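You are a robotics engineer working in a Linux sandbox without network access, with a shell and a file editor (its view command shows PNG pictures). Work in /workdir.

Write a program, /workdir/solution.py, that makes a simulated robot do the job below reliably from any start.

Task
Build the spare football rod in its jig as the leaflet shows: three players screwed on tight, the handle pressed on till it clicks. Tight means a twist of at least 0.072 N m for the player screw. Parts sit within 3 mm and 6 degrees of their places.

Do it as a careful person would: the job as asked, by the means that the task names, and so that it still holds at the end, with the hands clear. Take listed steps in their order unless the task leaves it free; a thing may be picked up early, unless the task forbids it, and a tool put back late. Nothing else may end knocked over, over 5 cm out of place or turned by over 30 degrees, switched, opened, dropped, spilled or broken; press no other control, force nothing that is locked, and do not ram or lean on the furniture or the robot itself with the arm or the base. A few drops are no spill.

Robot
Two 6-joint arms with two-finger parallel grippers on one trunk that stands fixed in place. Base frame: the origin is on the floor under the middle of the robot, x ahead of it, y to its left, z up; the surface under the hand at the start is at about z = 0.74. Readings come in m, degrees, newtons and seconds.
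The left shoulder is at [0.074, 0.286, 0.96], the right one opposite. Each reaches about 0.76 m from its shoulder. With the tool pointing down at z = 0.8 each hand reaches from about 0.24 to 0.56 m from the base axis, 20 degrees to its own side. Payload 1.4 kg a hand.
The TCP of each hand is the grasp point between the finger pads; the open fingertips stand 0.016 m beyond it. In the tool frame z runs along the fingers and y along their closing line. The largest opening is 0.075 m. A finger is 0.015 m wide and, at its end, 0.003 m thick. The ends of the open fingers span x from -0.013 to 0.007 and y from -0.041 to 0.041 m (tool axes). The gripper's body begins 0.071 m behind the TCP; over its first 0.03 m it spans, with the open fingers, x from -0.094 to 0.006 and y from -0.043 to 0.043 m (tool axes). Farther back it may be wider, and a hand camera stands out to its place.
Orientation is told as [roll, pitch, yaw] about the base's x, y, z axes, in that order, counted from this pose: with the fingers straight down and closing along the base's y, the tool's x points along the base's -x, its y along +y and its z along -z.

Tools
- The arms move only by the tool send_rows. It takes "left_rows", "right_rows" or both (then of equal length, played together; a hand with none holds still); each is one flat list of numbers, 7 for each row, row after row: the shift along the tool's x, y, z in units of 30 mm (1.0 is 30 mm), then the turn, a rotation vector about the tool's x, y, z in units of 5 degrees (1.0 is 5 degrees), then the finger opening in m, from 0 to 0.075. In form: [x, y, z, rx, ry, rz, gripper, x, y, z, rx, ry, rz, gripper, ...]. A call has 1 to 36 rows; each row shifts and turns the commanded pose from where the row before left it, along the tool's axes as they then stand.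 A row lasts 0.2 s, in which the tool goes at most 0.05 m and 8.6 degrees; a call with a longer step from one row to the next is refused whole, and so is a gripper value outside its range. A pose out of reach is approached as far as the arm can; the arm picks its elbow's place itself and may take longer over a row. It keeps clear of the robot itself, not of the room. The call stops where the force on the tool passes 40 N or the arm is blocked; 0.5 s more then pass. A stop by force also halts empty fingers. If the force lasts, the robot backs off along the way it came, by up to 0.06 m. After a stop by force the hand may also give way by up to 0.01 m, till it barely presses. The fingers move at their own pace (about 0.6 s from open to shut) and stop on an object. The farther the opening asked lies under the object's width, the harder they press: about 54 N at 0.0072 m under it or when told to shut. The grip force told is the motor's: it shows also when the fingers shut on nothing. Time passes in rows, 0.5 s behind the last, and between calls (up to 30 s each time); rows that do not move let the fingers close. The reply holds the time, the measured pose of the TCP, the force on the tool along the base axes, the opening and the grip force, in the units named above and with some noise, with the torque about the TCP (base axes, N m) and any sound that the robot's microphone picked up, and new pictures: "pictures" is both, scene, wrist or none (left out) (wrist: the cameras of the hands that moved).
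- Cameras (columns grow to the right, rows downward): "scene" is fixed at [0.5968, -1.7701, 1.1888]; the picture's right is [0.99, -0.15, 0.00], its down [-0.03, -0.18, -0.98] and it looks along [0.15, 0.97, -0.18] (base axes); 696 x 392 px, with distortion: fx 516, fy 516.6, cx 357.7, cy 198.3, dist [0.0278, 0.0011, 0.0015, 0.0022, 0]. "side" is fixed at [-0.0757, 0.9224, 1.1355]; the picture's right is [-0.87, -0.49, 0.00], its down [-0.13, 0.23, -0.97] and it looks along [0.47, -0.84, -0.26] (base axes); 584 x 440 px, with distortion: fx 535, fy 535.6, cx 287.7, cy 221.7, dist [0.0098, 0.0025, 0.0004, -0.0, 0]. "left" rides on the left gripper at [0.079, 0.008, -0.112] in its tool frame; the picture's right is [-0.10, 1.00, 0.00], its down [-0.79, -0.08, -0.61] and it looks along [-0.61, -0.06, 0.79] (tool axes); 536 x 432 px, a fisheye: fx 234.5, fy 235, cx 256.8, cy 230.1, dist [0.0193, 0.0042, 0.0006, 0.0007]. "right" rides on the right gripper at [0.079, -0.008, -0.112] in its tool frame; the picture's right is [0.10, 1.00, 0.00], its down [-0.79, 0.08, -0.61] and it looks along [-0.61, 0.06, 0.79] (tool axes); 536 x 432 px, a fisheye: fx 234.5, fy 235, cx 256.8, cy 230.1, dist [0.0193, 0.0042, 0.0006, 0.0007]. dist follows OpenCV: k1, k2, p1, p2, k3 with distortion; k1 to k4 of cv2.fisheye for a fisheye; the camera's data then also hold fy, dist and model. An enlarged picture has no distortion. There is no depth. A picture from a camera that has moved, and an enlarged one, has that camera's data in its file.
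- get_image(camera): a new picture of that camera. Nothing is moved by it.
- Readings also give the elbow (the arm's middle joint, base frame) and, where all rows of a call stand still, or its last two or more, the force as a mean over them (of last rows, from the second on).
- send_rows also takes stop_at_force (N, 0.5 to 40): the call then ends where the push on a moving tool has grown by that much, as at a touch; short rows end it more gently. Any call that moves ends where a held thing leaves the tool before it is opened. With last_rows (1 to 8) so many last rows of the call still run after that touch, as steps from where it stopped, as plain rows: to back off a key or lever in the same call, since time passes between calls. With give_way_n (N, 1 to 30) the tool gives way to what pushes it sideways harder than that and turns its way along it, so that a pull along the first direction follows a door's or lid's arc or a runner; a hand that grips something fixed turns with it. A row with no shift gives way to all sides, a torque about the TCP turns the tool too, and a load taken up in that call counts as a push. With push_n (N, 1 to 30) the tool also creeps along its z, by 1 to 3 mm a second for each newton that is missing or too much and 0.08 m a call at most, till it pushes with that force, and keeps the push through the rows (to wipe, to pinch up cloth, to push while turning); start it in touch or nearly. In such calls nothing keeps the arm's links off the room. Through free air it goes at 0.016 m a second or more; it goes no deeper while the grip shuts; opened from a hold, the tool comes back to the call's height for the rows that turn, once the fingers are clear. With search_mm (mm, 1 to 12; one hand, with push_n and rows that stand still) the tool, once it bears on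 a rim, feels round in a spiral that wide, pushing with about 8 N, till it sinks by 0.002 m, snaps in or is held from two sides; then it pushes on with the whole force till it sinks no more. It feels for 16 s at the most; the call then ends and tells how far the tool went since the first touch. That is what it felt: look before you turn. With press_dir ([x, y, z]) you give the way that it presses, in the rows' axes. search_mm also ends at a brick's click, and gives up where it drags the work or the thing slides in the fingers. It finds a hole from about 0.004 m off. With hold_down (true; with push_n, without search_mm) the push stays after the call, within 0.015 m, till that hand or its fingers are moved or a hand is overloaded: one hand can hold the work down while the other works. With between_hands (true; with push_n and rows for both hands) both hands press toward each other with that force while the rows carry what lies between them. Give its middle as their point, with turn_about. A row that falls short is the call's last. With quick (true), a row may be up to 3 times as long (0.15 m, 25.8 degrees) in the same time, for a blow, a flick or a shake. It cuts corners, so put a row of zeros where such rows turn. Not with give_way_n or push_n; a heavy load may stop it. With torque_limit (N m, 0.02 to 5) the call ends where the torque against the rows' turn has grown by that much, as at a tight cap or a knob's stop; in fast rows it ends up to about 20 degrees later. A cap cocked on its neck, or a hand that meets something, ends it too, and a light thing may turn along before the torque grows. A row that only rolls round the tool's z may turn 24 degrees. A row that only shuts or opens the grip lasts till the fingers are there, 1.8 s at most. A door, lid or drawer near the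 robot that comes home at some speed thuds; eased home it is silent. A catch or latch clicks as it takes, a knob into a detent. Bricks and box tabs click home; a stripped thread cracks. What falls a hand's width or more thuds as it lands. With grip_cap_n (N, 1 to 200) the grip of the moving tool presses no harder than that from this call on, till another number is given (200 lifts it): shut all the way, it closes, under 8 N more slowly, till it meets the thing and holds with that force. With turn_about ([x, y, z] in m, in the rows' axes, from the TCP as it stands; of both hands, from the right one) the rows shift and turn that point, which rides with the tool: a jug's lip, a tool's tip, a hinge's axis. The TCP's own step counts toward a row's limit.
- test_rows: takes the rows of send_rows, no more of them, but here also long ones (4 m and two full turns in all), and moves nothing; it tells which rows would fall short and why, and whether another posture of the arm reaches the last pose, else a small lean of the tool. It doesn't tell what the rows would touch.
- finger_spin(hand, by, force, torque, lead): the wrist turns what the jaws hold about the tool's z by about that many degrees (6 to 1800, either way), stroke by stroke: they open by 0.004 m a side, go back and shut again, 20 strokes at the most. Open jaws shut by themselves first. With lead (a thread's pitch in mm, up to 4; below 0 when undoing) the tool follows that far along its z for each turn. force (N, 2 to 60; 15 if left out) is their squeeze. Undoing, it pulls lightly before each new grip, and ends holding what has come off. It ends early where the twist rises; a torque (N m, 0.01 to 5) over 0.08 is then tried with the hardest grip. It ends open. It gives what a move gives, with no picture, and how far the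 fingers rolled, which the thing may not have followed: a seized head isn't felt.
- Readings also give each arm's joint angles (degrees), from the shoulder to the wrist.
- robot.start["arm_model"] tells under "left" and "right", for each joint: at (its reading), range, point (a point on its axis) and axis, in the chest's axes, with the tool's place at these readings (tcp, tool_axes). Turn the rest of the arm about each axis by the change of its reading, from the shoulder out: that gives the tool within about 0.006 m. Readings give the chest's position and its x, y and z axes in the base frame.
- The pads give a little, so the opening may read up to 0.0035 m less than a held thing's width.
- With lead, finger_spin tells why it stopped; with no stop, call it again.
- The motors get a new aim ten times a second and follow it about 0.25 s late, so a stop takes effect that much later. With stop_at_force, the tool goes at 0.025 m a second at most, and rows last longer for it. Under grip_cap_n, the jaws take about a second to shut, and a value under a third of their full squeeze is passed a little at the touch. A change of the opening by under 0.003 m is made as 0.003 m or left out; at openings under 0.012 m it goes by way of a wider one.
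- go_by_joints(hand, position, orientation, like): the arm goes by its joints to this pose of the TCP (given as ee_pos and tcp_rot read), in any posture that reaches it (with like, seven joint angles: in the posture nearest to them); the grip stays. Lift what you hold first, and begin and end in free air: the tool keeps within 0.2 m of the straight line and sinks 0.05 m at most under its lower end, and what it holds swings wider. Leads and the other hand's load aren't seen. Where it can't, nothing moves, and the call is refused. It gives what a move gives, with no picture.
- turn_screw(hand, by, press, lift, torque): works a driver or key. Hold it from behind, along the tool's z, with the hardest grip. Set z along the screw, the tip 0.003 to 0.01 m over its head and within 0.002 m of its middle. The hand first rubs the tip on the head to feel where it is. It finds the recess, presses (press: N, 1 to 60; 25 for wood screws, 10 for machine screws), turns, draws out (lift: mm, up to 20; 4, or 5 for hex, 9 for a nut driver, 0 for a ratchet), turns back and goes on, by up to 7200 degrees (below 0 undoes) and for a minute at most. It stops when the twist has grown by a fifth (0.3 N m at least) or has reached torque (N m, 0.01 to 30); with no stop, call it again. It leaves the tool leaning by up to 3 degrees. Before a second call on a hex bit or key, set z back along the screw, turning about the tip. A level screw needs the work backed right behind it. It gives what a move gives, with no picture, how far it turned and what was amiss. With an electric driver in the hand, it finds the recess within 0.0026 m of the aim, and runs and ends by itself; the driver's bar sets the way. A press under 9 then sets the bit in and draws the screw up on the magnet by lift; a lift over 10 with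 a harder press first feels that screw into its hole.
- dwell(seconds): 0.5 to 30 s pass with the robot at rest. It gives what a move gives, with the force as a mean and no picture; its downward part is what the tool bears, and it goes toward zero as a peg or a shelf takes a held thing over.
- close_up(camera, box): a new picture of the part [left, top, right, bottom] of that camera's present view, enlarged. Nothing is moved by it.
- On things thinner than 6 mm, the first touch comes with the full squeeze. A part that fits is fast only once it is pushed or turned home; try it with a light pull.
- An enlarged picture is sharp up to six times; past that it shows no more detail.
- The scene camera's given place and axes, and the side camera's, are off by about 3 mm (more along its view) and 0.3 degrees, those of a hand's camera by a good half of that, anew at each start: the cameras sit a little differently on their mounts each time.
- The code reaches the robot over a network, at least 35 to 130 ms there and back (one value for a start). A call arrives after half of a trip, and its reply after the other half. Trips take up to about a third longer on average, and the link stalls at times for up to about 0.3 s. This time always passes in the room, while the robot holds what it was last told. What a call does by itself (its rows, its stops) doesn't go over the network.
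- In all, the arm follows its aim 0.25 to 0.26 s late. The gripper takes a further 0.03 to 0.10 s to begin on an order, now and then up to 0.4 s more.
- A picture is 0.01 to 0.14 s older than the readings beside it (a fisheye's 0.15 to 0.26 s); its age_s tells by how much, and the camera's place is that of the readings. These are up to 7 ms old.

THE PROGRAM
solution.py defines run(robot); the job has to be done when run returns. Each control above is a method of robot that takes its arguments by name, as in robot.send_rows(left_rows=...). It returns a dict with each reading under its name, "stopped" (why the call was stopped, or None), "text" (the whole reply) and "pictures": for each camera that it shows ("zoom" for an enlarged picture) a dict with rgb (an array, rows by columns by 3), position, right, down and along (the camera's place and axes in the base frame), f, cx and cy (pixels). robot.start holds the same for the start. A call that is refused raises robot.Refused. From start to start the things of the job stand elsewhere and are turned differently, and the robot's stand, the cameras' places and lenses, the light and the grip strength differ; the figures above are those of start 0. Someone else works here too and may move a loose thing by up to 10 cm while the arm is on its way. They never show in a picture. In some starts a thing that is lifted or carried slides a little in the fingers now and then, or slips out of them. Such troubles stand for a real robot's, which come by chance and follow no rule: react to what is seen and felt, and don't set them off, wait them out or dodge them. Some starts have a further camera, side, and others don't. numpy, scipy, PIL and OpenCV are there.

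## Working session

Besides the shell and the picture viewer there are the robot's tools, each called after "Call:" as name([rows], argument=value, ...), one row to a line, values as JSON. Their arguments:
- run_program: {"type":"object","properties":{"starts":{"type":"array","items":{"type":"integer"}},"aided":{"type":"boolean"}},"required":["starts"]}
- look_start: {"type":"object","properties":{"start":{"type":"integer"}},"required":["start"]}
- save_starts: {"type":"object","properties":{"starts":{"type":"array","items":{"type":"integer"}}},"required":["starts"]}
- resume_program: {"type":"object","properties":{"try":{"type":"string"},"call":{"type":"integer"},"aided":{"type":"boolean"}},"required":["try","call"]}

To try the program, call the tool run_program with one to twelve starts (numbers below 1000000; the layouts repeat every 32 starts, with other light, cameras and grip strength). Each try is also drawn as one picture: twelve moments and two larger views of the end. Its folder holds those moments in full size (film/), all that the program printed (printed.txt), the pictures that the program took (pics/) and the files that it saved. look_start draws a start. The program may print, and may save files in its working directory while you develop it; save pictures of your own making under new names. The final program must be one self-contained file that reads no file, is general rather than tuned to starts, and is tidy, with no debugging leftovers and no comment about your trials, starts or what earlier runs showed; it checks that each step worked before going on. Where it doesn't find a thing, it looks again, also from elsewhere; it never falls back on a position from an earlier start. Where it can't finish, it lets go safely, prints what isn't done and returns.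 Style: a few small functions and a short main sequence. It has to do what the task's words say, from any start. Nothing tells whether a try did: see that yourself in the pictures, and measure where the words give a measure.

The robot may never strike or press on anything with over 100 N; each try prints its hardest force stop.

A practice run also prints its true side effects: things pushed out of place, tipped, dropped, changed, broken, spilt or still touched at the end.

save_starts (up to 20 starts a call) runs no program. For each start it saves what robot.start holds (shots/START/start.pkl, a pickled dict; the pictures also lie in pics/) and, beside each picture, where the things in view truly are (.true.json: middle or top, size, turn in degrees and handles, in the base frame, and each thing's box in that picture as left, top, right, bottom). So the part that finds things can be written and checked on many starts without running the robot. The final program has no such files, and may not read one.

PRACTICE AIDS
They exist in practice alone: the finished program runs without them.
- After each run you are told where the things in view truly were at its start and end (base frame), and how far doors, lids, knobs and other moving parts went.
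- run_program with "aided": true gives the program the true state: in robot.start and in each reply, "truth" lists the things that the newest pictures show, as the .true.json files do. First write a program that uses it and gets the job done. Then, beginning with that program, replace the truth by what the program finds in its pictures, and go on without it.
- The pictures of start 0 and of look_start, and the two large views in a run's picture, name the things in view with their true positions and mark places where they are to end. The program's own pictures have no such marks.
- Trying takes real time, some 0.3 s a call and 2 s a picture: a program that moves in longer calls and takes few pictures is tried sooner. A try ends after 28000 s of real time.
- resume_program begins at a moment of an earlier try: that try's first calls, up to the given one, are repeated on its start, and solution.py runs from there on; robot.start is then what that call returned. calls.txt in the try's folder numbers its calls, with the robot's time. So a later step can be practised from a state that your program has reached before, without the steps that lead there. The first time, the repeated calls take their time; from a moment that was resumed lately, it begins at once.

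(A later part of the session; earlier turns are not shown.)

```bash
cd /workdir; cat src/g_carry.py
```

```text
# ---------------------------------------------------------------- taking things and putting them down

HOVER, PUSH = 40 * MM, 25 * MM
ALONG_SCREW = turn(Y, 90) @ turn(Z, 180) @ shift(x=4 * MM, z=-10 * MM)


class Grips:
    """Ways to hold a thing: the tool's `poses` in the thing's frame, the same once the jaws have `shut`, the `widths`
    between the pads, the `openings` on the way in and what each `costs`. Only the `fine` ones serve to build with;
    by then the tool sits on the thing as `used` tells."""

    def __init__(self, shape, *families, used=None):
        low, high = np.swapaxes(shape.solids, 0, 1) + [[[-MM]], [[MM]]]
        rows = [row for row in itertools.chain(*families)
                for points in [apply(row[0], np.vstack([finger(side, row[3], BLADE) for side in (1, -1)]))[:, None]]
                if not ((points > low) & (points < high)).all(-1).any()]
        self.poses, self.shut, self.widths, self.openings, self.costs, self.fine = map(np.array, zip(*rows))
        self.used = self.poses if used is None else np.broadcast_to(used, self.poses.shape)


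def flat_grips(x, low, width, yaws, skews, tilts, leans, fine):
    """Grips across a thing at x that keep the fingertips over the height `low`."""
    for yaw, skew, tilt, lean, gap in itertools.product(yaws, skews, tilts, leans, (16, 8)):
        sine, cosine = np.abs(np.sin(np.radians([skew, tilt, lean]))), np.cos(np.radians(skew))
        opening = (width + gap + 16 * sine[0]) / cosine + 12 * sine[2]
        tip = np.array([x, 0, low + 6 * sine[1] + opening / 2 * sine[2]]) * MM
        cost = abs(tilt - tilts[0]) / 10 + abs(lean) / 3 + abs(skew) / 5 + (gap < 10) * 2 + (not fine) * 2 + (width < 6) * 2
        yield hand_at(tip, yaw + skew, tilt, lean), hand_at(tip, yaw, tilt, lean), width * MM, min(opening, 75) * MM, cost, fine


def half_grips(shape, low, tips, *more):
    tilts, skews = (5, -20, -10, 0, 10, 15, 20, 25, 30, 35, 40, 45), (0, 15, -15, 30, -30)
    return Grips(shape, flat_grips(-17, tips, 30, (0, 180), (0,), tilts, (0,), True),
                 flat_grips(-16, low + 2, 30, (0, 180), skews, tilts, (0, 10, -10), False),
                 flat_grips(-50, low + 1.5, 15.7, (0, 180), skews, tilts, (0, 10, -10), False),
                 *(flat_grips(*family, (90, -90), (0,), tilts, (0,), False) for family in more))


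def rod_grips():
    """The shallow grips, with the corners of the pads, serve for a rod that lies far out on the table."""
    for tilt, lean, depth in itertools.product((0, -10, 10, 20, 30, 40), range(-50, 51, 5), (8, 6.5, 5, 3.5, 2, 0.5, -1, -2.5)):
        T = hand_at(-36 * MM * X, 180, tilt, lean) @ shift(z=depth * MM)
        if depth + abs(tilt) / 10 > 0.4:
            yield T, T, 16 * MM, 24 * MM, abs(lean) / 15 + abs(tilt) / 10 - depth / 2 + 4 + 10 * (depth < 5), True


def handle_grips():
    tilts = (0, -10, 10, 20, 30)
    return Grips(HANDLE, *(flat_grips(x, -9, 31, (180,), (0,), (20, 15, 25, 10), (0,), True) for x in (18, 8)),
                 *(flat_grips(x, -9, 31, (0, 180), (0, 15, -15), tilts, (0,), False) for x in (0, -25, 25)))


def screw_grips():
    """To build with, a screw is held by its head, with its tip toward the camera and the hand leaning away from it."""
    flat = inv(lying(4.8, 4.35)) @ shift(z=TABLE)
    for tilt, gap in itertools.product((-22, -27, -16, -10, -5), (12, 7)):
        T = flat @ hand_at(2 * MM * X, 180, tilt) @ shift(x=6 * MM)
        yield T, T, 9 * MM, (9 + gap) * MM, abs(tilt + 22) / 4 + (gap < 10) * 2, True
    tilts, slight = (0, -20, -10, 10, 20, 30, 35, 40, 45, 50), (0, 10, -10)
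    across, along = ((0, 180), (0, 15, -15, 30, -30, 45, -45)), ((90, -90), (0, 15, -15))
    for x, thickness, yaws, skews, leans in ((5, 9, *across, slight), (13, 5, *across, slight + (20, -20)),
                                             (24, 5, *across, slight), (15.5, 31, *along, (0,))):
        for T, _, width, opening, cost, _ in flat_grips(x, 0, thickness, yaws, skews, tilts, leans, False):
            T = flat @ pose(p=(1.6 + 9.7 * T[2, 0]) * MM * unit(T[:3, 0] * (1, 1, 0))) @ T
            if opening * abs(T[2, 1]) < 6.5 * MM:
                yield T, T, width, opening, cost + 15 * abs(T[2, 1]), False


GRIPS = {BACK: half_grips(BACK, -14, -6, (22, -6, 28)), FRONT: half_grips(FRONT, 0, 5, (-2.5, 11, 39)),
         RESTING_ROD: Grips(RESTING_ROD, rod_grips()), SCREW: Grips(SCREW, screw_grips(), used=ALONG_SCREW), HANDLE: handle_grips()}
GRIPS[ROD] = GRIPS[RESTING_ROD]


def strain(arm, relief, tools, openings):
    """What it costs an arm to come down to each of these poses; infinite where it cannot."""
    q, above = arm.joints(tools), arm.joints(pose(p=HOVER * upward(tools)) @ tools)
    openings = np.broadcast_to(openings, tools.shape[:-2])
    cost = np.maximum(12 - np.minimum(spare(q), spare(above)), 0) / 2
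    fine = (cost < 4.5) & arm.reaches(above)
    fine[fine] = relief.admits(arm, q[fine], openings[fine], relief.tight)
    cost[fine] += 5 * ~relief.admits(arm, q[fine], openings[fine], relief.easy)
    return np.where(fine, cost, np.inf)


def free_places(thing, relief):
    """Places on the table, at any heading, where the thing would lie well clear of all else."""
    x, y, yaw = np.meshgrid(np.arange(NEAR[0] + 0.03, 0.1, 0.025), np.arange(NEAR[1] + 0.1, FAR[1] - 0.08, 0.03), np.arange(0, 360, 30.0))
    places = (shift(x, y) @ turn(Z, yaw) @ LOOKS[thing.shape][0]).reshape(-1, 4, 4)
    points = apply(places, thing.skin()[::5]) * (1, 1, 0) + (TABLE + 7 * MM) * Z
    clear = np.all([relief.room(relief.wide, points + step) > 0 for step in round_about(0, 0.008)], 0)
    return places[clear & (points[..., 0].min(-1) > NEAR[0] + 0.012)]


def plan(bench, thing, goals, later=()):
    """Chooses a thing's next move: to one of its goals, or else to a place on the table from which it can be taken
    to one. `later` are things that will be in the way by then. Gives the cost, arm, grip, place and whether it is a goal."""
    grips, now, then = GRIPS[thing.shape], Relief(bench.but(thing)), Relief(bench.but(thing) + list(later))
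    arms, fine = bench.arms, np.flatnonzero(grips.fine)
    costs = grips.costs + 2 * thing.troubles * bench.rng.random(len(grips.costs))
    failed = sum(12 * (apart(thing.T @ grips.poses, tool)[1] < 18) for tool in thing.shunned)
    take = np.array([strain(arm, now, thing.T @ grips.poses, grips.openings) + costs + failed for arm in arms])
    give = np.full(take.shape + (len(goals),), np.inf)
    for k, arm in enumerate(arms):
        give[k, fine] = strain(arm, then, goals @ grips.used[fine, None], grips.openings[fine, None])
    direct = take[..., None] + give + (np.inf if later else 0)
    k, n, goal = np.unravel_index(direct.argmin(), direct.shape)
    best = direct.min(), arms[k], n, goals[goal], True
    if best[0] > 12 and thing.shape not in (ROD, RESTING_ROD):
        places = free_places(thing, then)
        way = 10 * (apart(places, thing.T)[0] + apart(places, goals[0])[0])
        places, way = places[np.argsort(way)[:900]], np.sort(way)[:900]
        legs = []
        for leg in (take, give.min(-1) + costs):
            pairs = [(k, n) for k in (0, 1) for n in np.argsort(leg[k])[:8] if np.isfinite(leg[k, n])]
            legs.append((pairs, np.array([strain(arms[k], then, places @ grips.shut[n], grips.openings[n]) + leg[k, n] for k, n in pairs])))
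        (pairs, first), (_, second) = legs
        if len(first) and len(second):
            total = first + second.min(0) + way + 4
            pair, place = np.unravel_index(total.argmin(), total.shape)
            if total.min() < best[0]:
                best = total.min(), arms[pairs[pair][0]], pairs[pair][1], places[place], False
    return best


def uncover(bench):
    """Lays the handle elsewhere: a screw may have rolled under its bulge."""
    for handle in bench.loose(HANDLE):
        move(bench, handle, handle_goals(), [Thing(HANDLE_ROOM, handle.T)])


def handiest(bench, shape, goals):
    """The loose thing of a kind that lies in the way at its goal, or else is the easiest to bring there.
    One that gave much trouble on the table is sought afresh."""
    doubtful = [thing for thing in bench.loose(shape) if thing.troubles > 2 and (shape is SCREW or thing.T[2, 3] < -0.02)]
    bench.things, bench.doubtful = bench.but(*doubtful), bench.doubtful + [thing.T for thing in doubtful]
    for look in (survey, find_on_board):
        if not bench.loose(shape):
            look(bench)
    bench.things += [] if bench.loose(shape) else doubtful
    if not bench.loose(shape):
        if shape is SCREW and bench.surveys % 2:
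            uncover(bench)
        raise Trouble('the part was not found')
    away = {thing: apart(thing.T, goals[0])[0] for thing in bench.loose(shape)}
    return min(away, key=lambda thing: (away[thing] > 0.045, plan(bench, thing, goals)[0] + 10 * away[thing] + 3 * thing.troubles))


def is_there(bench, view, thing, radius, turned=180):
    """Finds a thing at or near its old place; one that lies on the jig may lie aslant."""
    if thing.shape in (ROD, RESTING_ROD):
        return thing.shape is RESTING_ROD and refine(bench, view, thing, doubt((0.6, 2, 0.5), (0.2, 0.1, 0.2)))
    if thing.shape is SCREW:
        near = turned < 90 and refine(bench, view, thing, doubt((5, 5, 0.1), (0.1, 0.1, 4), shift(x=-15 * MM)), least=0.64)
    else:
        doubts = [doubt((3, 3, 1.5), (1, 1, 3))] + [doubt((6, 10, 4), (6, 4, 6))] * bool(thing.T[2, 3] > -0.01)
        near = any(refine(bench, view, thing, unsure) for unsure in doubts)
    return near or find_near(bench, view, thing, radius, turned)


def seek(bench, thing):
    """Looks where a thing lies now: at its old place, and round it from other sides."""
    before = thing.T
    for radius, side in ((0.02, ABOVE), (0.11, ABOVE), (0.11, RIGHT), (0.11, LEFT), (0.11, NEARSIDE)):
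        middle = apply(thing.T, thing.skin().mean(0))
        view = bench.look_at(middle, 0.2 + radius, (0.05 if thing.shape is SCREW else 0.1) + radius / 2, side)
        if is_there(bench, view, thing, radius):
            if apart(before, thing.T)[0] > 0.02:
                thing.shunned = []
            blocks = [block for block in bench.all(SCREW_BLOCK) + bench.all(TOOL_BLOCK) if apart(block.T, thing.T)[0] < 0.15]
            for other in blocks + (bench.all(RESTING_ROD) if thing.troubles else []):
                refine(bench, view, other, doubt((4, 4, 0.5), (0.2, 0.2, 0.5)))
            return find_bore(bench, thing) if thing.shape is HANDLE else None
    bench.things.remove(thing)
    raise Trouble('it is not where it was')


def around(thing):
    return np.vstack(thing.boxes())


def check_hold(bench, arm, view, unsure):
    """Sees how the held thing sits in the hand."""
    if not any(refine(bench, view, arm.held, unsure * size ** 2) for size in (1, 4)):
        raise Trouble('it does not sit right in the hand')
    arm.hold = inv(arm.tool) @ arm.held.T


def sliding(arm):
    """How a thing may slide and turn between the pads."""
    return doubt((1.5, 0.5, 1.5), (1, 3, 1), shift(z=-0.01) @ arm.hold)


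def reach_for(bench, arm, thing, n):
    """Brings the open fingers round a thing, for its nth grip, looking twice on the way."""
    grips, small = GRIPS[thing.shape], thing.shape is SCREW
    grip, up, planned = grips.poses[n], upward(thing.T @ grips.poses[n]), thing.T
    low = small or thing.shape is ROD and is_on_table(thing.T)
    bench.travel(arm, arm.joints(pose(p=HOVER * up) @ thing.T @ grip))
    arm.wide = grips.openings[n]
    arm.grip(arm.wide)
    for lift in (16 * MM, 0):
        view = arm.look(around(thing), 20)
        hidden = small and view.without(bench.but(thing)).sees(view.project(around(thing))).mean() < 0.7
        if hidden or not is_there(bench, view, thing, 0.012, 24):
            if not hidden and thing.shape not in (ROD, RESTING_ROD):
                raise Trouble('it is not where it was')
            bench.fix(arm, view)
        if np.greater(apart(planned, thing.T), (0.013, 15)).any():
            thing.shunned = []
            raise Trouble('it has moved')
        arm.land(pose(p=lift * up) @ thing.T @ grip, (3 if lift else 1.3) * MM, low and not lift)
    note('grip', arm, thing, grip)
    if apart(arm.tool, thing.T @ grip)[0] > 7 * MM:
        raise Trouble('the hand does not get down to it')


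def take(bench, arm, thing, n):
    """Shuts the hand on a thing that lies there, with its nth grip."""
    grips = GRIPS[thing.shape]
    grip, (under, over) = grips.poses[n], (3.7, 2) if grips.fine[n] else (7.5, 12)
    thing.shunned.append(thing.T @ grip)
    reach_for(bench, arm, thing, n)
    if thing.shape is SCREW:
        if not grips.fine[n]:
            arm.grip(max(grips.widths[n] + 5 * MM, 13 * MM))
        thing.T = shift(z=apply(arm.tool, TIP * Z)[2] - apply(thing.T @ grip, TIP * Z)[2]) @ thing.T
    off = untwist(inv(thing.T @ grip) @ arm.tool) * (1, 0, 1, 0, 1, 0)
    arm.grip(0)
    note('width', arm.width)
    if not max(grips.widths[n] - under * MM, 1.2 * EMPTY) < arm.width < grips.widths[n] + over * MM:
        raise Trouble('the fingers did not shut on it')
    arm.held, arm.hold, arm.source, thing.shunned = thing, inv(grips.shut[n] @ twist(off)), thing.T, []
    arm.carry()


def lift(bench, arm):
    """Lifts the held thing off the table, drawing it out first if something stands over it."""
    relief, skin = Relief(bench.but(arm.held)), apply(arm.held.T, arm.held.skin())
    steps = np.vstack([np.zeros(3)] + [size * turn(Z, np.arange(0, 360, 45))[:, :3, 0] for size in (0.005, 0.01, 0.02)])
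    aside = steps[np.argmax(relief.room(relief.easy, skin + steps[:, None] + 8 * MM * Z) > 0)]
    if aside.any():
        arm.glide(pose(p=aside + MM * Z) @ arm.tool, step=0.003)
    arm.rise(HOVER * Z)


def let_go(arm, place=None):
    """Opens the hand and takes it clear; what it held then lies at `place`."""
    if place is not None:
        arm.held.T = place
    arm.held = None
    arm.send([arm.aim] * 3, arm.wide, load=np.zeros((2, 3)))
    if arm.tool[2, 3] < 0.045:
        arm.rise(HOVER * upward(arm.tool), step=0.006)


def lay(bench, arm, place):
    """Lays the held thing on the table."""
    bench.travel(arm, arm.joints(shift(z=HOVER) @ place @ inv(arm.hold)))
    arm.glide(shift(z=-1.5 * MM) @ place @ inv(arm.hold), step=0.004)
    let_go(arm, place)


def carry_over(arm, place):
    """Lifts the held rod over all else and carries it, level, to above a place."""
    for T in (arm.held.T, place):
        arm.glide(shift(z=38 * MM - T[2, 3]) @ T @ inv(arm.hold), step=0.008)


def awkwardness(bench, relief, shape, T):
    """What the best few grips on a thing at T cost; 30 if there is none."""
    grips = GRIPS[shape]
    costs = [strain(arm, relief, T @ grips.poses, grips.openings) + grips.costs for arm in bench.arms]
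    return np.minimum(np.sort(costs, axis=None)[:5], 30) @ (0.4, 0.3, 0.1, 0.1, 0.1)


def ways_out(bench, thing, relief):
    """The clear ways over the table that take a thing to where grips get at it better, and what each costs."""
    skin, now = apply(thing.T, thing.skin() * (1, 0.7, 1)), awkwardness(bench, relief, thing.shape, thing.T)
    for way in turn(Z, heading(thing.T) + np.arange(0, 360, 22.5))[:, :3, 0]:
        costs = []
        for length in np.arange(1, 7) * PUSH:
            passed = skin + np.outer(length - np.arange(4) * PUSH / 4, way)[:, None] + 4 * MM * Z
            if relief.room(relief.tight, passed).min() < 0 or min(costs, default=30) < 10:
                break
            costs.append(awkwardness(bench, relief, thing.shape, pose(p=length * way) @ thing.T))
        if min(costs, default=now) < now - 3:
            yield way, np.min(costs + 3 * np.arange(len(costs))) + 6 * abs(way @ thing.T[:3, 0])


def plan_push(bench, thing):
    """Chooses how the shut fingers can push a thing, with a steep face: the arm, its first pose and the way."""
    relief, crowded, skin = Relief(bench.but(thing)), Relief(bench.things), apply(thing.T, thing.skin())
    angles = np.meshgrid(np.arange(0, 360, 15.0), np.arange(-25, 51, 7.5), np.arange(-55, 56, 5.0))
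    yaw, tilt, lean = (a.ravel() for a in angles)
    middle, best, hands = skin.mean(0), [(np.inf,)], hand_at(np.zeros(3), yaw, tilt, lean)
    blade = apply(hands, np.vstack([finger(side, 0, BLADE) for side in (1, -1)]))
    height, floor = blade[..., 2] - blade[..., 2].min(1, keepdims=True), TABLE + 4.5 * MM * (thing.shape is ROD)
    for way, price in ways_out(bench, thing, relief):
        foot, brow = (np.where(height < top, blade @ way, -1).max(1) for top in (2.5 * MM, 12 * MM))
        rear = ((skin - middle) @ way)[np.abs((skin - middle) @ np.cross(Z, way)) < 0.012].min()
        starts = pose(p=middle * (1, 1, 0) + np.outer(rear - brow - 3 * MM, way) + np.outer(floor - blade[..., 2].min(1), Z)) @ hands
        for arm in bench.arms:
            cost = strain(arm, crowded, starts, 0) + price + (brow - foot) / MM + (np.abs(tilt) + np.abs(lean)) / 20
            for part in (0.4, 0.85, 1.7):
                cost[cost < np.inf] += strain(arm, relief, pose(p=part * PUSH * way) @ starts[cost < np.inf], 0) / 3
            best.append((cost.min() + 3 * bench.rng.random(), arm, starts[cost.argmin()], way))
    cost, *push = min(best, key=lambda b: b[0])
    return push if np.isfinite(cost) else None


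def push_out(bench, thing, arm, start, way):
    """Pushes a thing that is hard to get at out into the open."""
    note('PUSH OUT', arm.hand, place_text(thing.T), place_text(start @ inv(pose(DOWN))), way)
    arm.wide, before = 0, thing.T
    arm.grip(0)
    bench.travel(arm, arm.joints(pose(p=HOVER * upward(start)) @ start))
    is_there(bench, arm.look(around(thing), 20), thing, 0.012, 24)
    start = pose(p=np.subtract(*apply(np.array([thing.T, before]), [thing.skin().mean(0)])[:, 0]) * (1, 1, 0)) @ start
    arm.land(pose(p=16 * MM * upward(start)) @ start, 3 * MM)
    arm.land(start, 3 * MM, touch=True)
    arm.glide(pose(p=1.75 * PUSH * way - 4 * MM * Z) @ start, step=0.003)
    thing.T, thing.shunned = pose(p=PUSH * way) @ thing.T, []
    let_go(arm)


def move(bench, thing, goals, later=()):
    """Takes a thing up. If the hand can bring it to one of its goals, gives that arm and goal; else lays it handier."""
    seek(bench, thing)
    cost, arm, n, place, direct = plan(bench, thing, goals, later)
    awkward = awkwardness(bench, Relief(bench.but(thing)), thing.shape, thing.T) > 19 - 4 * thing.troubles
    push = awkward and plan_push(bench, thing)
    if push:
        return push_out(bench, thing, *push)
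    if np.isinf(cost):
        raise Trouble('no hand gets at it')
    note('plan', arm, thing, n, place, direct, cost)
    take(bench, arm, thing, n)
    lift(bench, arm)
    return (arm, place) if direct else lay(bench, arm, place)


def fetch(bench, shape, goals):
    """Brings a loose thing of a kind into a hand that can take it to one of its goals; gives that arm and goal."""
    thing = bench.busy = handiest(bench, shape, goals)
    for _ in range(8):
        taken = move(bench, thing, goals)
        if taken:
            return taken
    raise Trouble('it could not be taken')


def put_aside(bench, arm):
    """Lays the held thing on a free place, as flat and as low as the hand's hold on it allows."""
    thing, relief, ways = arm.held, Relief(bench.but(arm.held)), []
    places = free_places(thing, relief)
    places = places[np.argsort(apart(places, thing.T)[0])[:1500]]
    for pitch, gap in ((0, 0), (0, 5), (20, 3), (40, 3), (60, 3), (-20, 3), (0, 12)):
        tilted = places @ turn(Y, pitch)
        tilted = shift(z=TABLE + gap * MM - apply(tilted[0], thing.skin())[:, 2].min()) @ tilted
        cost = strain(arm, relief, tilted @ inv(arm.hold), arm.wide) + 20 * apart(places, thing.T)[0] + bench.rng.random(len(places))
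        ways.append((cost.min() + abs(pitch) / 3 + gap, tilted[cost.argmin()], places[cost.argmin()]))
    cost, tilted, place = min(ways, key=lambda way: way[0])
    if np.isinf(cost):
        raise Trouble('no place was found to lay it down')
    lay(bench, arm, tilted)
    thing.T = place


def free_hands(bench):
    """Lays down what a hand still holds, and takes the hands clear."""
    for arm in bench.arms:
        thing = arm.held
        if thing and arm.width < EMPTY:
            let_go(arm, shift(*thing.T[:2, 3]) @ turn(Z, heading(thing.T)) @ LOOKS.get(thing.shape, [np.eye(4)])[0])
        elif thing and thing.shape is ROD:
            carry_over(arm, arm.source)
            arm.glide(arm.source @ inv(arm.hold), step=0.004)
            let_go(arm, arm.source)
        elif thing:
            if thing.T[2, 3] < 0.05:
                lift(bench, arm)
            put_aside(bench, arm)
        elif not arm.parked:
            let_go(arm)
```

```bash
cd /workdir; cat src/h_build.py src/i_main.py
```

```text
# ---------------------------------------------------------------- the halves and the rod

def astray(arm, half, goal):
    """How far a half's corners lie from their places; what the camera tells along its line of sight counts for less."""
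    corners = np.array([(-70, 0, 0), (10, 15, 0), (10, -15, 0)]) * MM
    off, ray = apply(half.T, corners) - apply(goal, corners), unit(apply(goal, corners) - apply(arm.tool, CAMERA))
    return np.linalg.norm(off - 0.65 * ray * (off * ray).sum(1, keepdims=True), axis=1).max()


def is_seated(arm, half, goal, tolerance):
    return astray(arm, half, goal) < tolerance and np.degrees(np.arccos(min(half.T[2, 2], 1))) < 1.7


def nest_view(y):
    return round_about((-0.02, y, BOARD), 0.06)


def seat(bench, arm, goal):
    """Sets a held half down on its place again and again, each time with a better aim, till it sinks in."""
    half, miss = arm.held, np.zeros(6)
    bench.travel(arm, arm.joints(shift(z=HOVER) @ goal @ inv(arm.hold)))
    for n in range(17):
        view = arm.look(np.vstack([around(half), nest_view(goal[1, 3])]))
        check_hold(bench, arm, view, sliding(arm))
        bench.fix(arm, view)
        note('seen', n, mm(inv(goal) @ half.T), 'astray %.1f' % (astray(arm, half, goal) * 1000))
        if is_seated(arm, half, goal, (1.5 + 0.1 * n) * MM):
            return
        aim = goal @ twist(-miss * FLAT) @ shift(z=(10 if n == 0 else max(-4 - n, -10)) * MM)
        miss += max(0.6 / (1 + n / 2), 0.3) * (arm.peck(aim, arm.hold, 23 * MM * Z) - miss)
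    raise Trouble('it did not go in')


def place_half(bench, shape, y):
    arm, goal = fetch(bench, shape, shift(y=y)[None])
    half = arm.held
    seat(bench, arm, goal)
    let_go(arm, goal)
    view = arm.look(np.vstack([around(half), nest_view(y)]))
    bench.fix(arm, view)
    found = refine(bench, view, half, doubt(2, 2))
    note('END', mm(inv(goal) @ half.T), 'astray %.1f' % (astray(arm, half, goal) * 1000))
    if not found or not is_seated(arm, half, goal, 2.2 * MM):
        raise Trouble('it does not lie in its nest')
    half.T, half.placed = goal, True


def is_under(relief, thing):
    near = apply(thing.T, thing.skin()) + round_about(0, 0.012)[:, None] + 0.015 * Z
    return relief.room(relief.wide, near).min() < -0.01


def clear_way(bench):
    """Moves the parts that lie where the rod's end will stand over them."""
    rod = Thing(ROD, ROD_HOME)
    relief = Relief([rod])
    for shape, goals in ((FRONT, shift(y=np.array(NESTS))), (SCREW, screw_goals(NESTS[2], 30)), (HANDLE, handle_goals())):
        for thing in bench.loose(shape) * 3:
            if is_under(relief, thing):
                bench.busy = thing
                move(bench, thing, goals, [rod])


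def seek_rod(bench):
    """Looks where the rod lies now; if it is not in its rest where it was, the table is looked over afresh."""
    for rod in bench.all(ROD):
        find_loose_rod(bench, rod)
        return rod
    if bench.lacks(RESTING_ROD):
        survey(bench)
    for rod, side in itertools.product(bench.all(RESTING_ROD), (ABOVE, RIGHT, NEARSIDE)):
        if refine(bench, bench.look_at(apply(rod.T, -0.23 * X), 0.22, 0.1, side), rod, doubt((5, 7, 1), (0.2, 0.2, 1))):
            return rod
    bench.things = bench.but(*bench.all(RESTING_ROD))
    raise Trouble('the rod is not where it was')


def take_rod(bench, rod):
    """Takes the rod up, with a grip that rolls its holes as far up as one grip can on the way to the grooves; gives the arm.
    A rod that lies where no grip gets at it is pushed out for the next try."""
    roll = np.degrees(np.arctan2(rod.T[2, 1], rod.T[2, 2]))
    for limit, T in itertools.product((14, np.inf), rod.T @ turn(X, -roll * np.array([0, 0.35, 0.7, 1]))):
        rod.T = T
        cost, arm, n, *_ = plan(bench, rod, ROD_HOME[None])
        if cost < limit:
            note('plan', arm, rod, n, ROD_HOME, True, cost)
            take(bench, arm, rod, n)
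            if rod.shape is RESTING_ROD:
                rod.shape = ROD
                bench.add(ROD_REST, rod.T)
            return arm
    push = is_on_table(rod.T) and plan_push(bench, rod)
    if push:
        push_out(bench, rod, *push)
    raise Trouble('no grip was found for it')


def lower_rod(bench, arm, goal):
    """Brings the held rod over the grooves, corrects its aim a few times and sets it down."""
    miss = np.zeros(6)
    carry_over(arm, goal)
    for n, height in enumerate((16, 12, 12, -1)):
        hold, view = arm.hold, arm.look(nest_view(0))
        with contextlib.suppress(Trouble):
            check_hold(bench, arm, view, sliding(arm))
            bench.fix(arm, view)
        note('hold', mm(inv(hold) @ arm.hold))
        arm.hold = hold @ shift(x=(inv(hold) @ arm.hold)[0, 3])
        miss += 0.8 / (1 + n / 2) * (arm.peck(shift(z=height * MM) @ goal @ twist(-miss), arm.hold, 20 * MM * Z) - miss)
        note('peck', n, mm(inv(goal) @ arm.held.T), 'miss', (miss * 1000)[:3].round(1))


def lay_rod(bench):
    """Lays the rod in the grooves, a little short of the stop, and slides it home."""
    rod = seek_rod(bench)
    arm = take_rod(bench, rod)
    middle = apply(arm.hold, -30 * MM * X)
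    arm.send([arm.aim] * 3, load=np.array([4.2 * Z, middle]))
    lower_rod(bench, arm, shift(y=-6 * MM) @ ROD_HOME)
    for force, y in (((0, 0, -2), -6), ((0, 4, -1), -1), ((0, 10, -1), 2), ((0, 2, -1), 0.5)):
        arm.send([arm.joints(shift(y=y * MM) @ ROD_HOME @ inv(arm.hold))] * 5, load=np.array([force, middle]))
        note('push', force, mm(inv(ROD_HOME) @ rod.T))
    let_go(arm, ROD_HOME)
    found = any(shows_hole(bench, bench.look_at(y * Y, 0.16, 0.06), rod) for y in NESTS[1::-1])
    note('END', mm(inv(ROD_HOME) @ rod.T))
    if not found or abs(rod.T[1, 3]) > 1.2 * MM or apart(rod.T, ROD_HOME)[1] > 9:
        raise Trouble('its holes do not stand over the nests')
    rod.T, rod.placed = ROD_HOME, True


# ---------------------------------------------------------------- the screws

FACE, HEAD = 14 * MM, 2 * MM * X
STANDOUT, PITCH, SNUG, TWIST = 4.32 * MM, 0.8 * MM, 88, 0.165


def screw_goals(y, lean):
    """A screw that stands over a player's hole, turned this way and that, its tip leaning away from the camera."""
    return shift(y=y, z=FACE + 31 * MM) @ turn(Z, np.arange(120, 241, 15.0)) @ turn(Y, 90 + lean)


def least_tilt(bench, arm, y):
    """How far a hand has to lean to reach over a player's hole."""
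    relief = Relief(bench.but(arm.held))
    return next((tilt for tilt in range(6, 40, 2) if strain(arm, relief, screw_goals(y, tilt) @ ALONG_SCREW, 8 * MM).min() < 3), 40)


def slant(arm):
    """How far a held screw points off the fingers, toward the camera."""
    return np.degrees(np.arctan2(arm.hold[0, 0], arm.hold[2, 0]))


def swung(arm, angle):
    """The hold on a screw that has swung round its head by this much more."""
    pivot = pose(p=apply(arm.hold, HEAD))
    return pivot @ turn(Y, angle) @ inv(pivot) @ arm.hold


def at_edge(arm, y, tilt, angle, gap=0):
    """The tool's pose in which the held screw, at this slant, touches the board's far edge."""
    lean, hands = np.radians(angle - tilt), hand_at(np.zeros(3), 0, tilt)
    out = np.where(lean > 0, 29 * np.sin(lean), 20 * np.tan(lean)) + 2.4 + gap
    up = np.minimum(29 * np.cos(np.maximum(lean, 0)) - 8, 19)
    head = apply(hands, [apply(arm.hold, HEAD)])[..., 0, :]
    return shift(BOARD_FAR[0] + out * MM, y, BOARD + up * MM) @ pose(p=-head) @ hands


def swing(bench, arm, y, steep):
    """Pushes a held screw against the board's far edge, till it has swung between the pads to nearly `steep`."""
    relief, screw = Relief(bench.but(arm.held)), arm.held
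    ys, tilts = (a.ravel() for a in np.meshgrid(np.arange(-0.2, 0.26, 0.015), np.arange(20, 46, 5.0)))
    starts, ends = at_edge(arm, ys, tilts, slant(arm), 8), at_edge(arm, ys, tilts, steep)
    cost = sum(strain(arm, relief, tools, arm.width) for tools in (starts, ends)) + 10 * np.abs(ys - y) + np.abs(slant(arm) - tilts - 15) / 5
    near = apply(starts @ arm.hold, screw.skin()) + round_about(0, 0.002)[:, None, None]
    cost += 50 * (relief.room(relief.easy, near).min(0) < 0)
    if cost.min() > 50:
        raise Trouble("no free place was found at the board's edge")
    start, end, miss = starts[cost.argmin()], ends[cost.argmin()], 3 * MM * X
    bench.travel(arm, arm.joints(shift(z=HOVER) @ start))
    bench.fix(arm, arm.look(round_about((-0.02, ys[cost.argmin()], BOARD), 0.12)))
    arm.glide(start, step=0.006)
    arm.grip(0, force=12)
    for _ in range(8):
        arm.glide(pose(p=-miss) @ end, step=0.004)
        head = apply(screw.T, HEAD)
        x, _, z = apply(inv(arm.tool), [BOARD_FAR[0] + 2.4 * MM, head[1], BOARD - MM]) - apply(arm.hold, HEAD)
        note('swing', ((head - apply(end @ arm.hold, HEAD)) / MM).round(1), (miss / MM).round(1), np.degrees(np.arctan2(x, z)).round(1), arm.reply[arm.hand + '_force'], arm.width, arm.reply[arm.hand + '_grip_force'])
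        if np.degrees(np.arctan2(x, z)) < steep + 8:
            break
        miss += (4 * MM, 0, 0.7 * (head - apply(end @ arm.hold, HEAD))[2])
    arm.hold = swung(arm, np.degrees(np.arctan2(x, z)) - slant(arm))
    arm.glide(shift(x=6 * MM) @ end, step=0.004)
    arm.grip(0)
    arm.rise(HOVER * Z)
    note('swung', slant(arm), place_text(arm.hold))


def player_seen(bench, arm, view, y, screw):
    """Where a player shows in the view, as against its nest. A front that is off its place has to be set again."""
    front, sure = min(bench.all(FRONT), key=lambda front: apart(front.T, shift(y=y))[0]), bench.fix(arm, view)
    T, share, _ = fit(view, FRONT, shift(y=y), doubt((1, 1 if screw.placed else 6, 0.5), (0.5, 0.5, 1)) * (1 if sure else 4), [screw])
    note('refine', view, front, T, share)
    if sure and not screw.placed and (share < 0.4 or abs(T[1, 3] - y) > 5 * MM):
        front.T, front.placed = T, False
        bench.done.discard((place_half, FRONT, y))
        raise Trouble('the player is not in its nest')
    return T @ shift(y=-y) if share > 0.4 else np.eye(4)


def depth(arm, tip):
    return FACE - (arm.tool @ tip)[2, 3]


def sink(arm, tip, y):
    """Presses a screw that stands in a front's hole on through the rod. The front is loose on the rod:
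    the screw draws it to and fro till their holes line up. Says whether it went through."""
    over = shift(y=y - (arm.tool @ tip)[1, 3], z=depth(arm, tip) - 13 * MM) @ arm.tool
    for sway in (0, 3, -3, 6, -6, 9, -9):
        arm.glide(shift(y=sway * MM) @ over, step=0.002)
        note('sway', sway, mm(shift(y=-y, z=-FACE) @ arm.tool @ tip))
        if depth(arm, tip) > 10 * MM:
            arm.glide(shift(z=-6 * MM) @ over, step=0.002)
            note('deep', mm(shift(y=-y, z=-FACE) @ arm.tool @ tip))
            break
    return depth(arm, tip) > 13 * MM


def check_screw(bench, arm, y, pivot):
    """Sees how the screw sits in the hand, in which it may have swung by some degrees; gives the view."""
    view = arm.look(np.vstack([around(Thing(FRONT, shift(y=y))), arm.held.T[:3, 3]]))
    check_hold(bench, arm, View(view.lens, view.eye), doubt((pivot / 3, 0.7, pivot / 6), (0.1, pivot, 2)))
    note('hold', '%.1f' % slant(arm), place_text(arm.hold))
    return view


def find_tip(arm, view):
    """Learns how far the held screw has swung from where its steel ends, over the player's blue."""
    angles = np.arange(-20, 20.1, 0.25)
    holds = swung(arm, angles)
    line = apply(holds, np.outer(np.arange(25.25, 34, 0.5), MM * X)) + 1.85 * MM * np.cross(Y, holds[:, None, :3, 0])
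    steel = sample(cv2.GaussianBlur(view.rgb, (0, 0), 1.5), view.project(apply(arm.tool, line))) @ STEEL
    step = steel[:, :12].mean(1) - steel[:, 12:].mean(1) - 1.2 * np.abs(angles)
    note('scan', step.argmax() / 4 - 20, step.max().round())
    if step.max() > 25:
        arm.hold = holds[step.argmax()]
        arm.carry()


def over_hole(bench, arm, y, least):
    """Brings a held screw to where its tip shows on a player's hole, 15 mm over it; gives the index of its goal."""
    goals = screw_goals(y, max(least - slant(arm), 0))
    tools = goals @ inv(arm.hold)
    k = np.argmin(strain(arm, Relief(bench.but(arm.held)), shift(z=0.003) @ tools, arm.width) + np.abs(goals[:, 1, 2]))
    ray = apply(tools[k], CAMERA) - (0, y, FACE)
    bench.travel(arm, arm.joints(pose(p=0.015 * ray / ray[2]) @ tools[k]))
    return k


def enter(bench, arm, y, least):
    """Sets a held screw's tip down by its hole again and again, each time with a better aim, till it sinks in."""
    screw, mouth, miss, touching = arm.held, shift(y=y, z=FACE), np.zeros(6), False
    k = over_hole(bench, arm, y, least)
    for n in range(14):
        view = check_screw(bench, arm, y, 2 if n else 6)
        find_tip(arm, view)
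        if not max(least - 15, -8) < slant(arm) < 45:
            raise Trouble('it has swung in the fingers')
        off = player_seen(bench, arm, view, y, screw)
        point, eye = apply(inv(off), [apply(screw.T, 31 * MM * X), view.eye[:3, 3]])
        if touching:
            point += (point - eye) * (FACE - point[2]) / (point - eye)[2]
        goal = screw_goals(y, max(least - slant(arm), 0))[k]
        tip = pose((arm.hold @ inv(goal))[:3, :3], apply(inv(arm.tool), point))
        aim = mouth @ twist(-miss * FLAT) @ shift(*bench.rng.normal(size=2) * n * 0.06 * MM, z=(3 if n == 0 else -6) * MM)
        note('tip', ((point - mouth[:3, 3]) / MM).round(1))
        miss += max(0.6 / (1 + n / 2), 0.3) * (arm.peck(aim, tip, 16 * MM * Z) - miss)
        note('peck', n, mm(inv(mouth) @ arm.tool @ tip), 'miss', (miss * 1000)[:3].round(1))
        touching = n > 0 and depth(arm, tip) < 3 * MM
        if depth(arm, tip) > 3 * MM:
            before = slant(arm)
            if sink(arm, tip, y - (off @ mouth)[1, 3] + y):
                check_screw(bench, arm, y, 4)
                if abs(slant(arm) - before) < 12:
                    return
            arm.rise(15 * MM * Z, step=0.004)
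    raise Trouble('it did not go in')


def head_height(bench, arm, screw, y):
    """Looks at an upright screw. Gives how far its head stands over the player, or None if it does not show,
    and whether the player lies flat in its nest."""
    view = arm.look(np.vstack([around(Thing(FRONT, shift(y=y))), (0, y, 0.035)]))
    off = player_seen(bench, arm, view, y, screw)
    flat = np.abs(apply(off, [(-0.06, y, 0), (0, y, 0)])[:, 2]).max() < 2 * MM
    others = [Thing(shape, off @ T) for shape, T in ((FRONT, shift(y=y)), (BACK, shift(y=y)), (ROD, ROD_HOME))]
    for higher in (0, 6, 12, -5):
        guess = off @ shift(z=higher * MM) @ screw.T
        seen, share, _ = fit(view, SCREW, guess, doubt((2, 0.15, 0.15), (0.1, 0.5, 0.5)), others)
        note('refine', view, screw, seen, share)
        if share > 0.55:
            screw.T = inv(off) @ guess @ shift(x=(inv(guess) @ seen)[0, 3])
            return screw.T[2, 3] - 4 * MM - FACE, flat
    return None, flat


def set_screw(bench, y):
    least = {arm: least_tilt(bench, arm, y) for arm in bench.arms}
    arm, _ = fetch(bench, SCREW, screw_goals(y, max(min(least.values()) + 2, 24)))
    screw = arm.held
    note('least', list(least.values()), arm.hand)
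    swing(bench, arm, y, max(least[arm], 20))
    enter(bench, arm, y, least[arm])
    screw.placed, screw.turned = True, 0
    let_go(arm, shift(y=y, z=FACE + STANDOUT + 4 * MM) @ turn(Y, 90))
    gap, _ = head_height(bench, arm, screw, y)
    note('END gap', gap)
    if gap is None:
        screw.T, screw.placed = shift(y=y, z=BOARD - TABLE) @ LOOKS[SCREW][0], False
        raise Trouble('no screw stands in the hole')


def on_head(y, gap, yaw, tilt):
    """The tool's pose round the head of a screw that stands so far out, with the fingertips just off the player."""
    aside = max(min(tilt / 6, 3.5) * MM - gap / 2, 0)
    lowest = (6 * MM - aside) * np.sin(np.radians(tilt)) + np.clip(gap - 0.5 * MM, 0, 1.5 * MM)
    return hand_at((0, y, FACE + max(gap - MM, MM, lowest)), yaw, tilt) @ shift(x=-aside)


def plan_stroke(bench, y):
    """The arm, the tilt and the headings, clockwise, of a long and upright stroke round a screw."""
    relief, yaws, best = Relief(bench.things), np.arange(150, -151, -5.0), []
    for arm, tilt in itertools.product(bench.arms, range(10, 41, 5)):
        q = np.array([arm.joints(on_head(y, gap, yaws, tilt)) for gap in (3 * MM, 25 * MM)])
        fine = (relief.admits(arm, q, 20 * MM, relief.tight - 0.02) & (spare(q) > 9)).all(0)
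        ends = np.flatnonzero(np.diff(np.r_[0, fine, 0])).reshape(-1, 2)
        spans = [yaws[a + max(b - a - 31, 0) // 2:b][:31] for a, b in ends if b - a > 5]
        best += [(np.log(len(span)) - tilt / 30, arm, tilt, span) for span in spans]
    if not best:
        raise Trouble('no hand can turn it')
    return max(best, key=lambda b: b[0])[1:]


def stroke(arm, way, hard, torque):
    """Grips a screw's head and turns it along a way, pressing it down a little. Gives the degrees that it has followed,
    and whether its twist reached the torque."""
    arm.grip(0 if hard else 5.5 * MM)
    start, stop = arm.tool, ''
    if not 6 * MM < arm.width < 10 * MM:
        return 0, False
    arm.load = np.array([-3 * Z, TIP * Z])
    try:
        arm.sweep(arm.joints(way), torque_limit=torque)
    except Trouble as trouble:
        stop = str(trouble)
        if 'torque' not in stop and 'left the tool' not in stop:
            raise
    finally:
        arm.load = np.zeros((2, 3))
    return apart(start, arm.tool)[1] * (0.5 if 'left the tool' in stop else 1), 'torque' in stop


def hover_back(arm, y, gap, yaws, tilt):
    """Lets go of a screw's head and turns back over it to the first heading."""
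    arm.grip(arm.wide)
    back = yaws[np.argmin(apart(on_head(y, gap, yaws, tilt), arm.tool)[1])::-2]
    arm.follow(arm.joints(shift(z=0.012) @ on_head(y, gap, np.r_[back, yaws[0]], tilt)))


def tighten(bench, y):
    """Turns a screw in by its head, stroke by stroke, till it lies on the player and has twice borne the twist.
    Once it should be tight by the count of its turns, the strokes are short, so as to spare the thread."""
    screw, borne = min(bench.all(SCREW), key=lambda screw: abs(screw.T[1, 3] - y)), 0
    arm, tilt, yaws = plan_stroke(bench, y)
    bench.travel(arm, arm.joints(on_head(y, 0.025, yaws[0], tilt)))
    arm.wide, gap = 20 * MM, screw.T[2, 3] - 4 * MM - FACE
    arm.grip(arm.wide)
    for _ in range(40):
        seen, flat = head_height(bench, arm, screw, y)
        gap += 0 if seen is None else 0.6 * (seen - gap)
        screw.T[2, 3] = FACE + 4 * MM + gap
        due = STANDOUT / PITCH * 360 + SNUG - screw.turned
        if borne >= (2 if flat and due < 30 and gap < 2 * MM else 4):
            note('TIGHT', seen, flat, due)
            return let_go(arm)
        part, torque = yaws[:max(int(due / 5), 5) + 1], float(np.clip(TWIST + 0.0006 * due, 0.1, TWIST))
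        arm.land(on_head(y, gap, yaws[0], tilt), 1.2 * MM)
        turned, tight = stroke(arm, on_head(y, gap, part, tilt), due < 5 * len(yaws) + SNUG or gap < 0.4 * MM, torque)
        note('STROKE', arm.hand, tilt, yaws[0], part[-1], 'gap %.2f' % (gap * 1000), seen, arm.width, arm.reply[arm.hand + '_grip_force'], torque, tight, round(screw.turned + turned), arm.heard)
        screw.turned += turned
        gap, borne = max(gap - turned / 360 * PITCH, 0), (borne + 1) * tight
        hover_back(arm, y, gap, yaws, tilt)
    raise Trouble('it did not get tight')


# ---------------------------------------------------------------- the handle

HANDLE_HOME, RUN, FLEX = shift(y=-335 * MM) @ turn(Z, 90), 45 * MM, 0.55 * MM


def handle_goals():
    """The handle just before the rod's end, on one or another of its flats."""
    return HANDLE_HOME @ shift(x=-RUN - 4 * MM) @ turn(X, np.array([0, 45, -45.0]))


def sight(bench, arm):
    """Sees how the handle sits in the hand and where the rod's end is; gives the view."""
    view = arm.look(np.vstack([round_about(-0.275 * Y, 0.012), apply(arm.held.T, round_about(0.04 * X, 0.02))]))
    check_hold(bench, arm, view, doubt((2, 0.5, 1.5), (1, 2, 1)))
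    arm.fix(view, [arm.held], ROD_END)
    return view


def line_up(bench, arm, goal):
    miss = np.zeros(6)
    for n in range(10):
        sight(bench, arm)
        mouth = apply(inv(goal) @ arm.held.T, 0.05 * X)
        note('line', n, mm(inv(goal) @ arm.held.T), (mouth / MM).round(1), place_text(arm.hold))
        if n > 1 and np.linalg.norm(mouth[1:]) < 0.9 * MM:
            return
        miss += max(0.7 / (1 + n / 2), 0.3) * (arm.peck(goal @ twist(-miss), arm.hold, 20 * MM * Z) - miss)


def push(arm, home, along, force):
    """Aims the held handle at a place along the rod, with a force; gives how far it has truly come."""
    aim = arm.joints(shift(z=0.5 * MM) @ home @ shift(x=along + FLEX * force) @ inv(arm.hold))
    arm.send(np.linspace(arm.aim, aim, 5)[1:], load=np.array([force * Y, arm.hold[:3, 3]]))
    note('PUSH', force, mm(inv(home) @ arm.held.T), arm.reply[arm.hand + '_force'], arm.heard)
    return (inv(home) @ arm.held.T)[0, 3] - FLEX * force


def slide_on(arm, home):
    """Pushes the handle along the rod, harder where it sticks, till it clicks; says whether it did."""
    along, force, arm.heard = -RUN - 4 * MM, 0, ''
    with contextlib.suppress(Trouble):
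        while 'snap' not in arm.heard and force <= (8 if along < 10 * MM - RUN else 30):
            before, along = along, push(arm, home, min(along + 3 * MM, 2 * MM), force)
            force = force + 2 if along - before < 1.5 * MM else max(force - 2, 2)
        push(arm, home, along, 0)
    return 'snap' in arm.heard


def press_handle(bench):
    arm, goal = fetch(bench, HANDLE, handle_goals())
    handle, home = arm.held, goal @ shift(x=RUN + 4 * MM)
    bench.travel(arm, arm.joints(shift(z=0.02) @ goal @ inv(arm.hold)))
    if shows_bore(bench, sight(bench, arm), handle, handle.T) is False:
        raise Trouble('its closed end faces the rod')
    for _ in range(4):
        line_up(bench, arm, goal)
        if slide_on(arm, home):
            handle.placed = True
            return let_go(arm, home)
        arm.glide(goal @ inv(arm.hold), step=0.004)
    raise Trouble('it did not click')


# ---------------------------------------------------------------- the job

PLAYERS = (('left', NESTS[0]), ('right', NESTS[2]), ('middle', NESTS[1]))
STEPS = {(calibrate,): 'finding the jig', (survey,): 'finding the parts',
         **{(place_half, BACK, y): 'the %s back half' % name for name, y in PLAYERS},
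         (clear_way,): 'making way for the rod', (lay_rod,): 'the rod',
         **{(place_half, FRONT, y): 'the %s front half' % name for name, y in PLAYERS},
         **{(set_screw, y): 'setting the %s screw' % name for name, y in PLAYERS},
         **{(tighten, y): 'tightening the %s screw' % name for name, y in PLAYERS},
         (press_handle,): 'the handle'}


def attempt(bench, name, step, *arguments):
    """Tries a step; says whether it worked."""
    note('step', bench, name)
    try:
        step(bench, *arguments)
    except (Trouble, ValueError, LookupError, cv2.error) as trouble:
        print('%s: %s' % (name, trouble))
        note('TROUBLE', name, trouble)
        return False
    return True


def withdraw(bench):
    free_hands(bench)
    for arm in bench.arms:
        bench.park(arm)


def work(bench):
    """Goes on with the first step that is not done, till all are done or one has failed too often; gives the rest."""
    failures = collections.Counter()
    while True:
        undone = [step for step in STEPS if step not in bench.done]
        if not undone or failures[undone[0]] == 12:
            return [STEPS[step] for step in undone]
        if attempt(bench, STEPS[undone[0]], *undone[0]):
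            bench.done.add(undone[0])
            continue
        failures[undone[0]] += 1
        if bench.busy:
            bench.busy.troubles += 1
        if not any(attempt(bench, 'freeing the hands', free_hands) for _ in range(4)):
            return [STEPS[step] for step in STEPS if step not in bench.done]


def run(robot):
    bench = Bench(robot)
    undone = work(bench)
    any(attempt(bench, 'taking the hands clear', withdraw) for _ in range(3))
    print('Not done: %s.' % ', '.join(undone) if undone else 'The rod is built.')
```

```bash
cd /workdir; cat runs/056_start146/printed.txt; echo; cat runs/056_start147/printed.txt; echo; cat runs/056_start148/printed.txt; ls runs/056_start146 runs/056_start146/film; ls runs/056_start146/pics | wc -l
```

```text
the right front half: it is not where it was
setting the right screw: no screw stands in the hole
setting the right screw: it has swung in the fingers
setting the right screw: it has swung in the fingers
setting the right screw: it has swung in the fingers
setting the right screw: the fingers did not shut on it
setting the right screw: it is not where it was
setting the right screw: it has swung in the fingers
setting the right screw: it has swung in the fingers
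setting the right screw: it did not go in
setting the right screw: it did not go in
setting the right screw: it has swung in the fingers
setting the right screw: the arm was stopped: stopped in row 5 (right hand): the held thing left the tool; the commanded pose is now the measured one
Not done: setting the right screw, setting the middle screw, tightening the left screw, tightening the right screw, tightening the middle screw, the handle.

setting the right screw: the arm was stopped: stopped in row 5 (right hand): the held thing left the tool; the commanded pose is now the measured one
setting the right screw: no hand gets at it
setting the right screw: no hand gets at it
setting the middle screw: no hand gets at it
setting the middle screw: no hand gets at it
setting the middle screw: no hand gets at it
setting the middle screw: no hand gets at it
setting the middle screw: no hand gets at it
setting the middle screw: no hand gets at it
setting the middle screw: no hand gets at it
setting the middle screw: no hand gets at it
setting the middle screw: no hand gets at it
setting the middle screw: no hand gets at it
setting the middle screw: no hand gets at it
setting the middle screw: no hand gets at it
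Not done: setting the middle screw, tightening the left screw, tightening the right screw, tightening the middle screw, the handle.

setting the right screw: the fingers did not shut on it
setting the right screw: it is not where it was
setting the right screw: it has moved
setting the middle screw: it has moved
setting the middle screw: it has moved
setting the middle screw: it has moved
setting the middle screw: it has moved
setting the middle screw: it has moved
setting the middle screw: it has moved
setting the middle screw: it has moved
setting the middle screw: the arm was stopped: stopped in row 23 (right hand): the held thing left the tool; the commanded pose is now the measured one
The rod is built.
runs/056_start146:
calls.txt
film
film.png
pics
printed.txt
solution.py

runs/056_start146/film:
00_0s.png
01_72s.png
02_124s.png
03_215s.png
04_339s.png
05_482s.png
06_742s.png
07_964s.png
08_1193s.png
09_1468s.png
10_1715s.png
11_2017s.png
542
```

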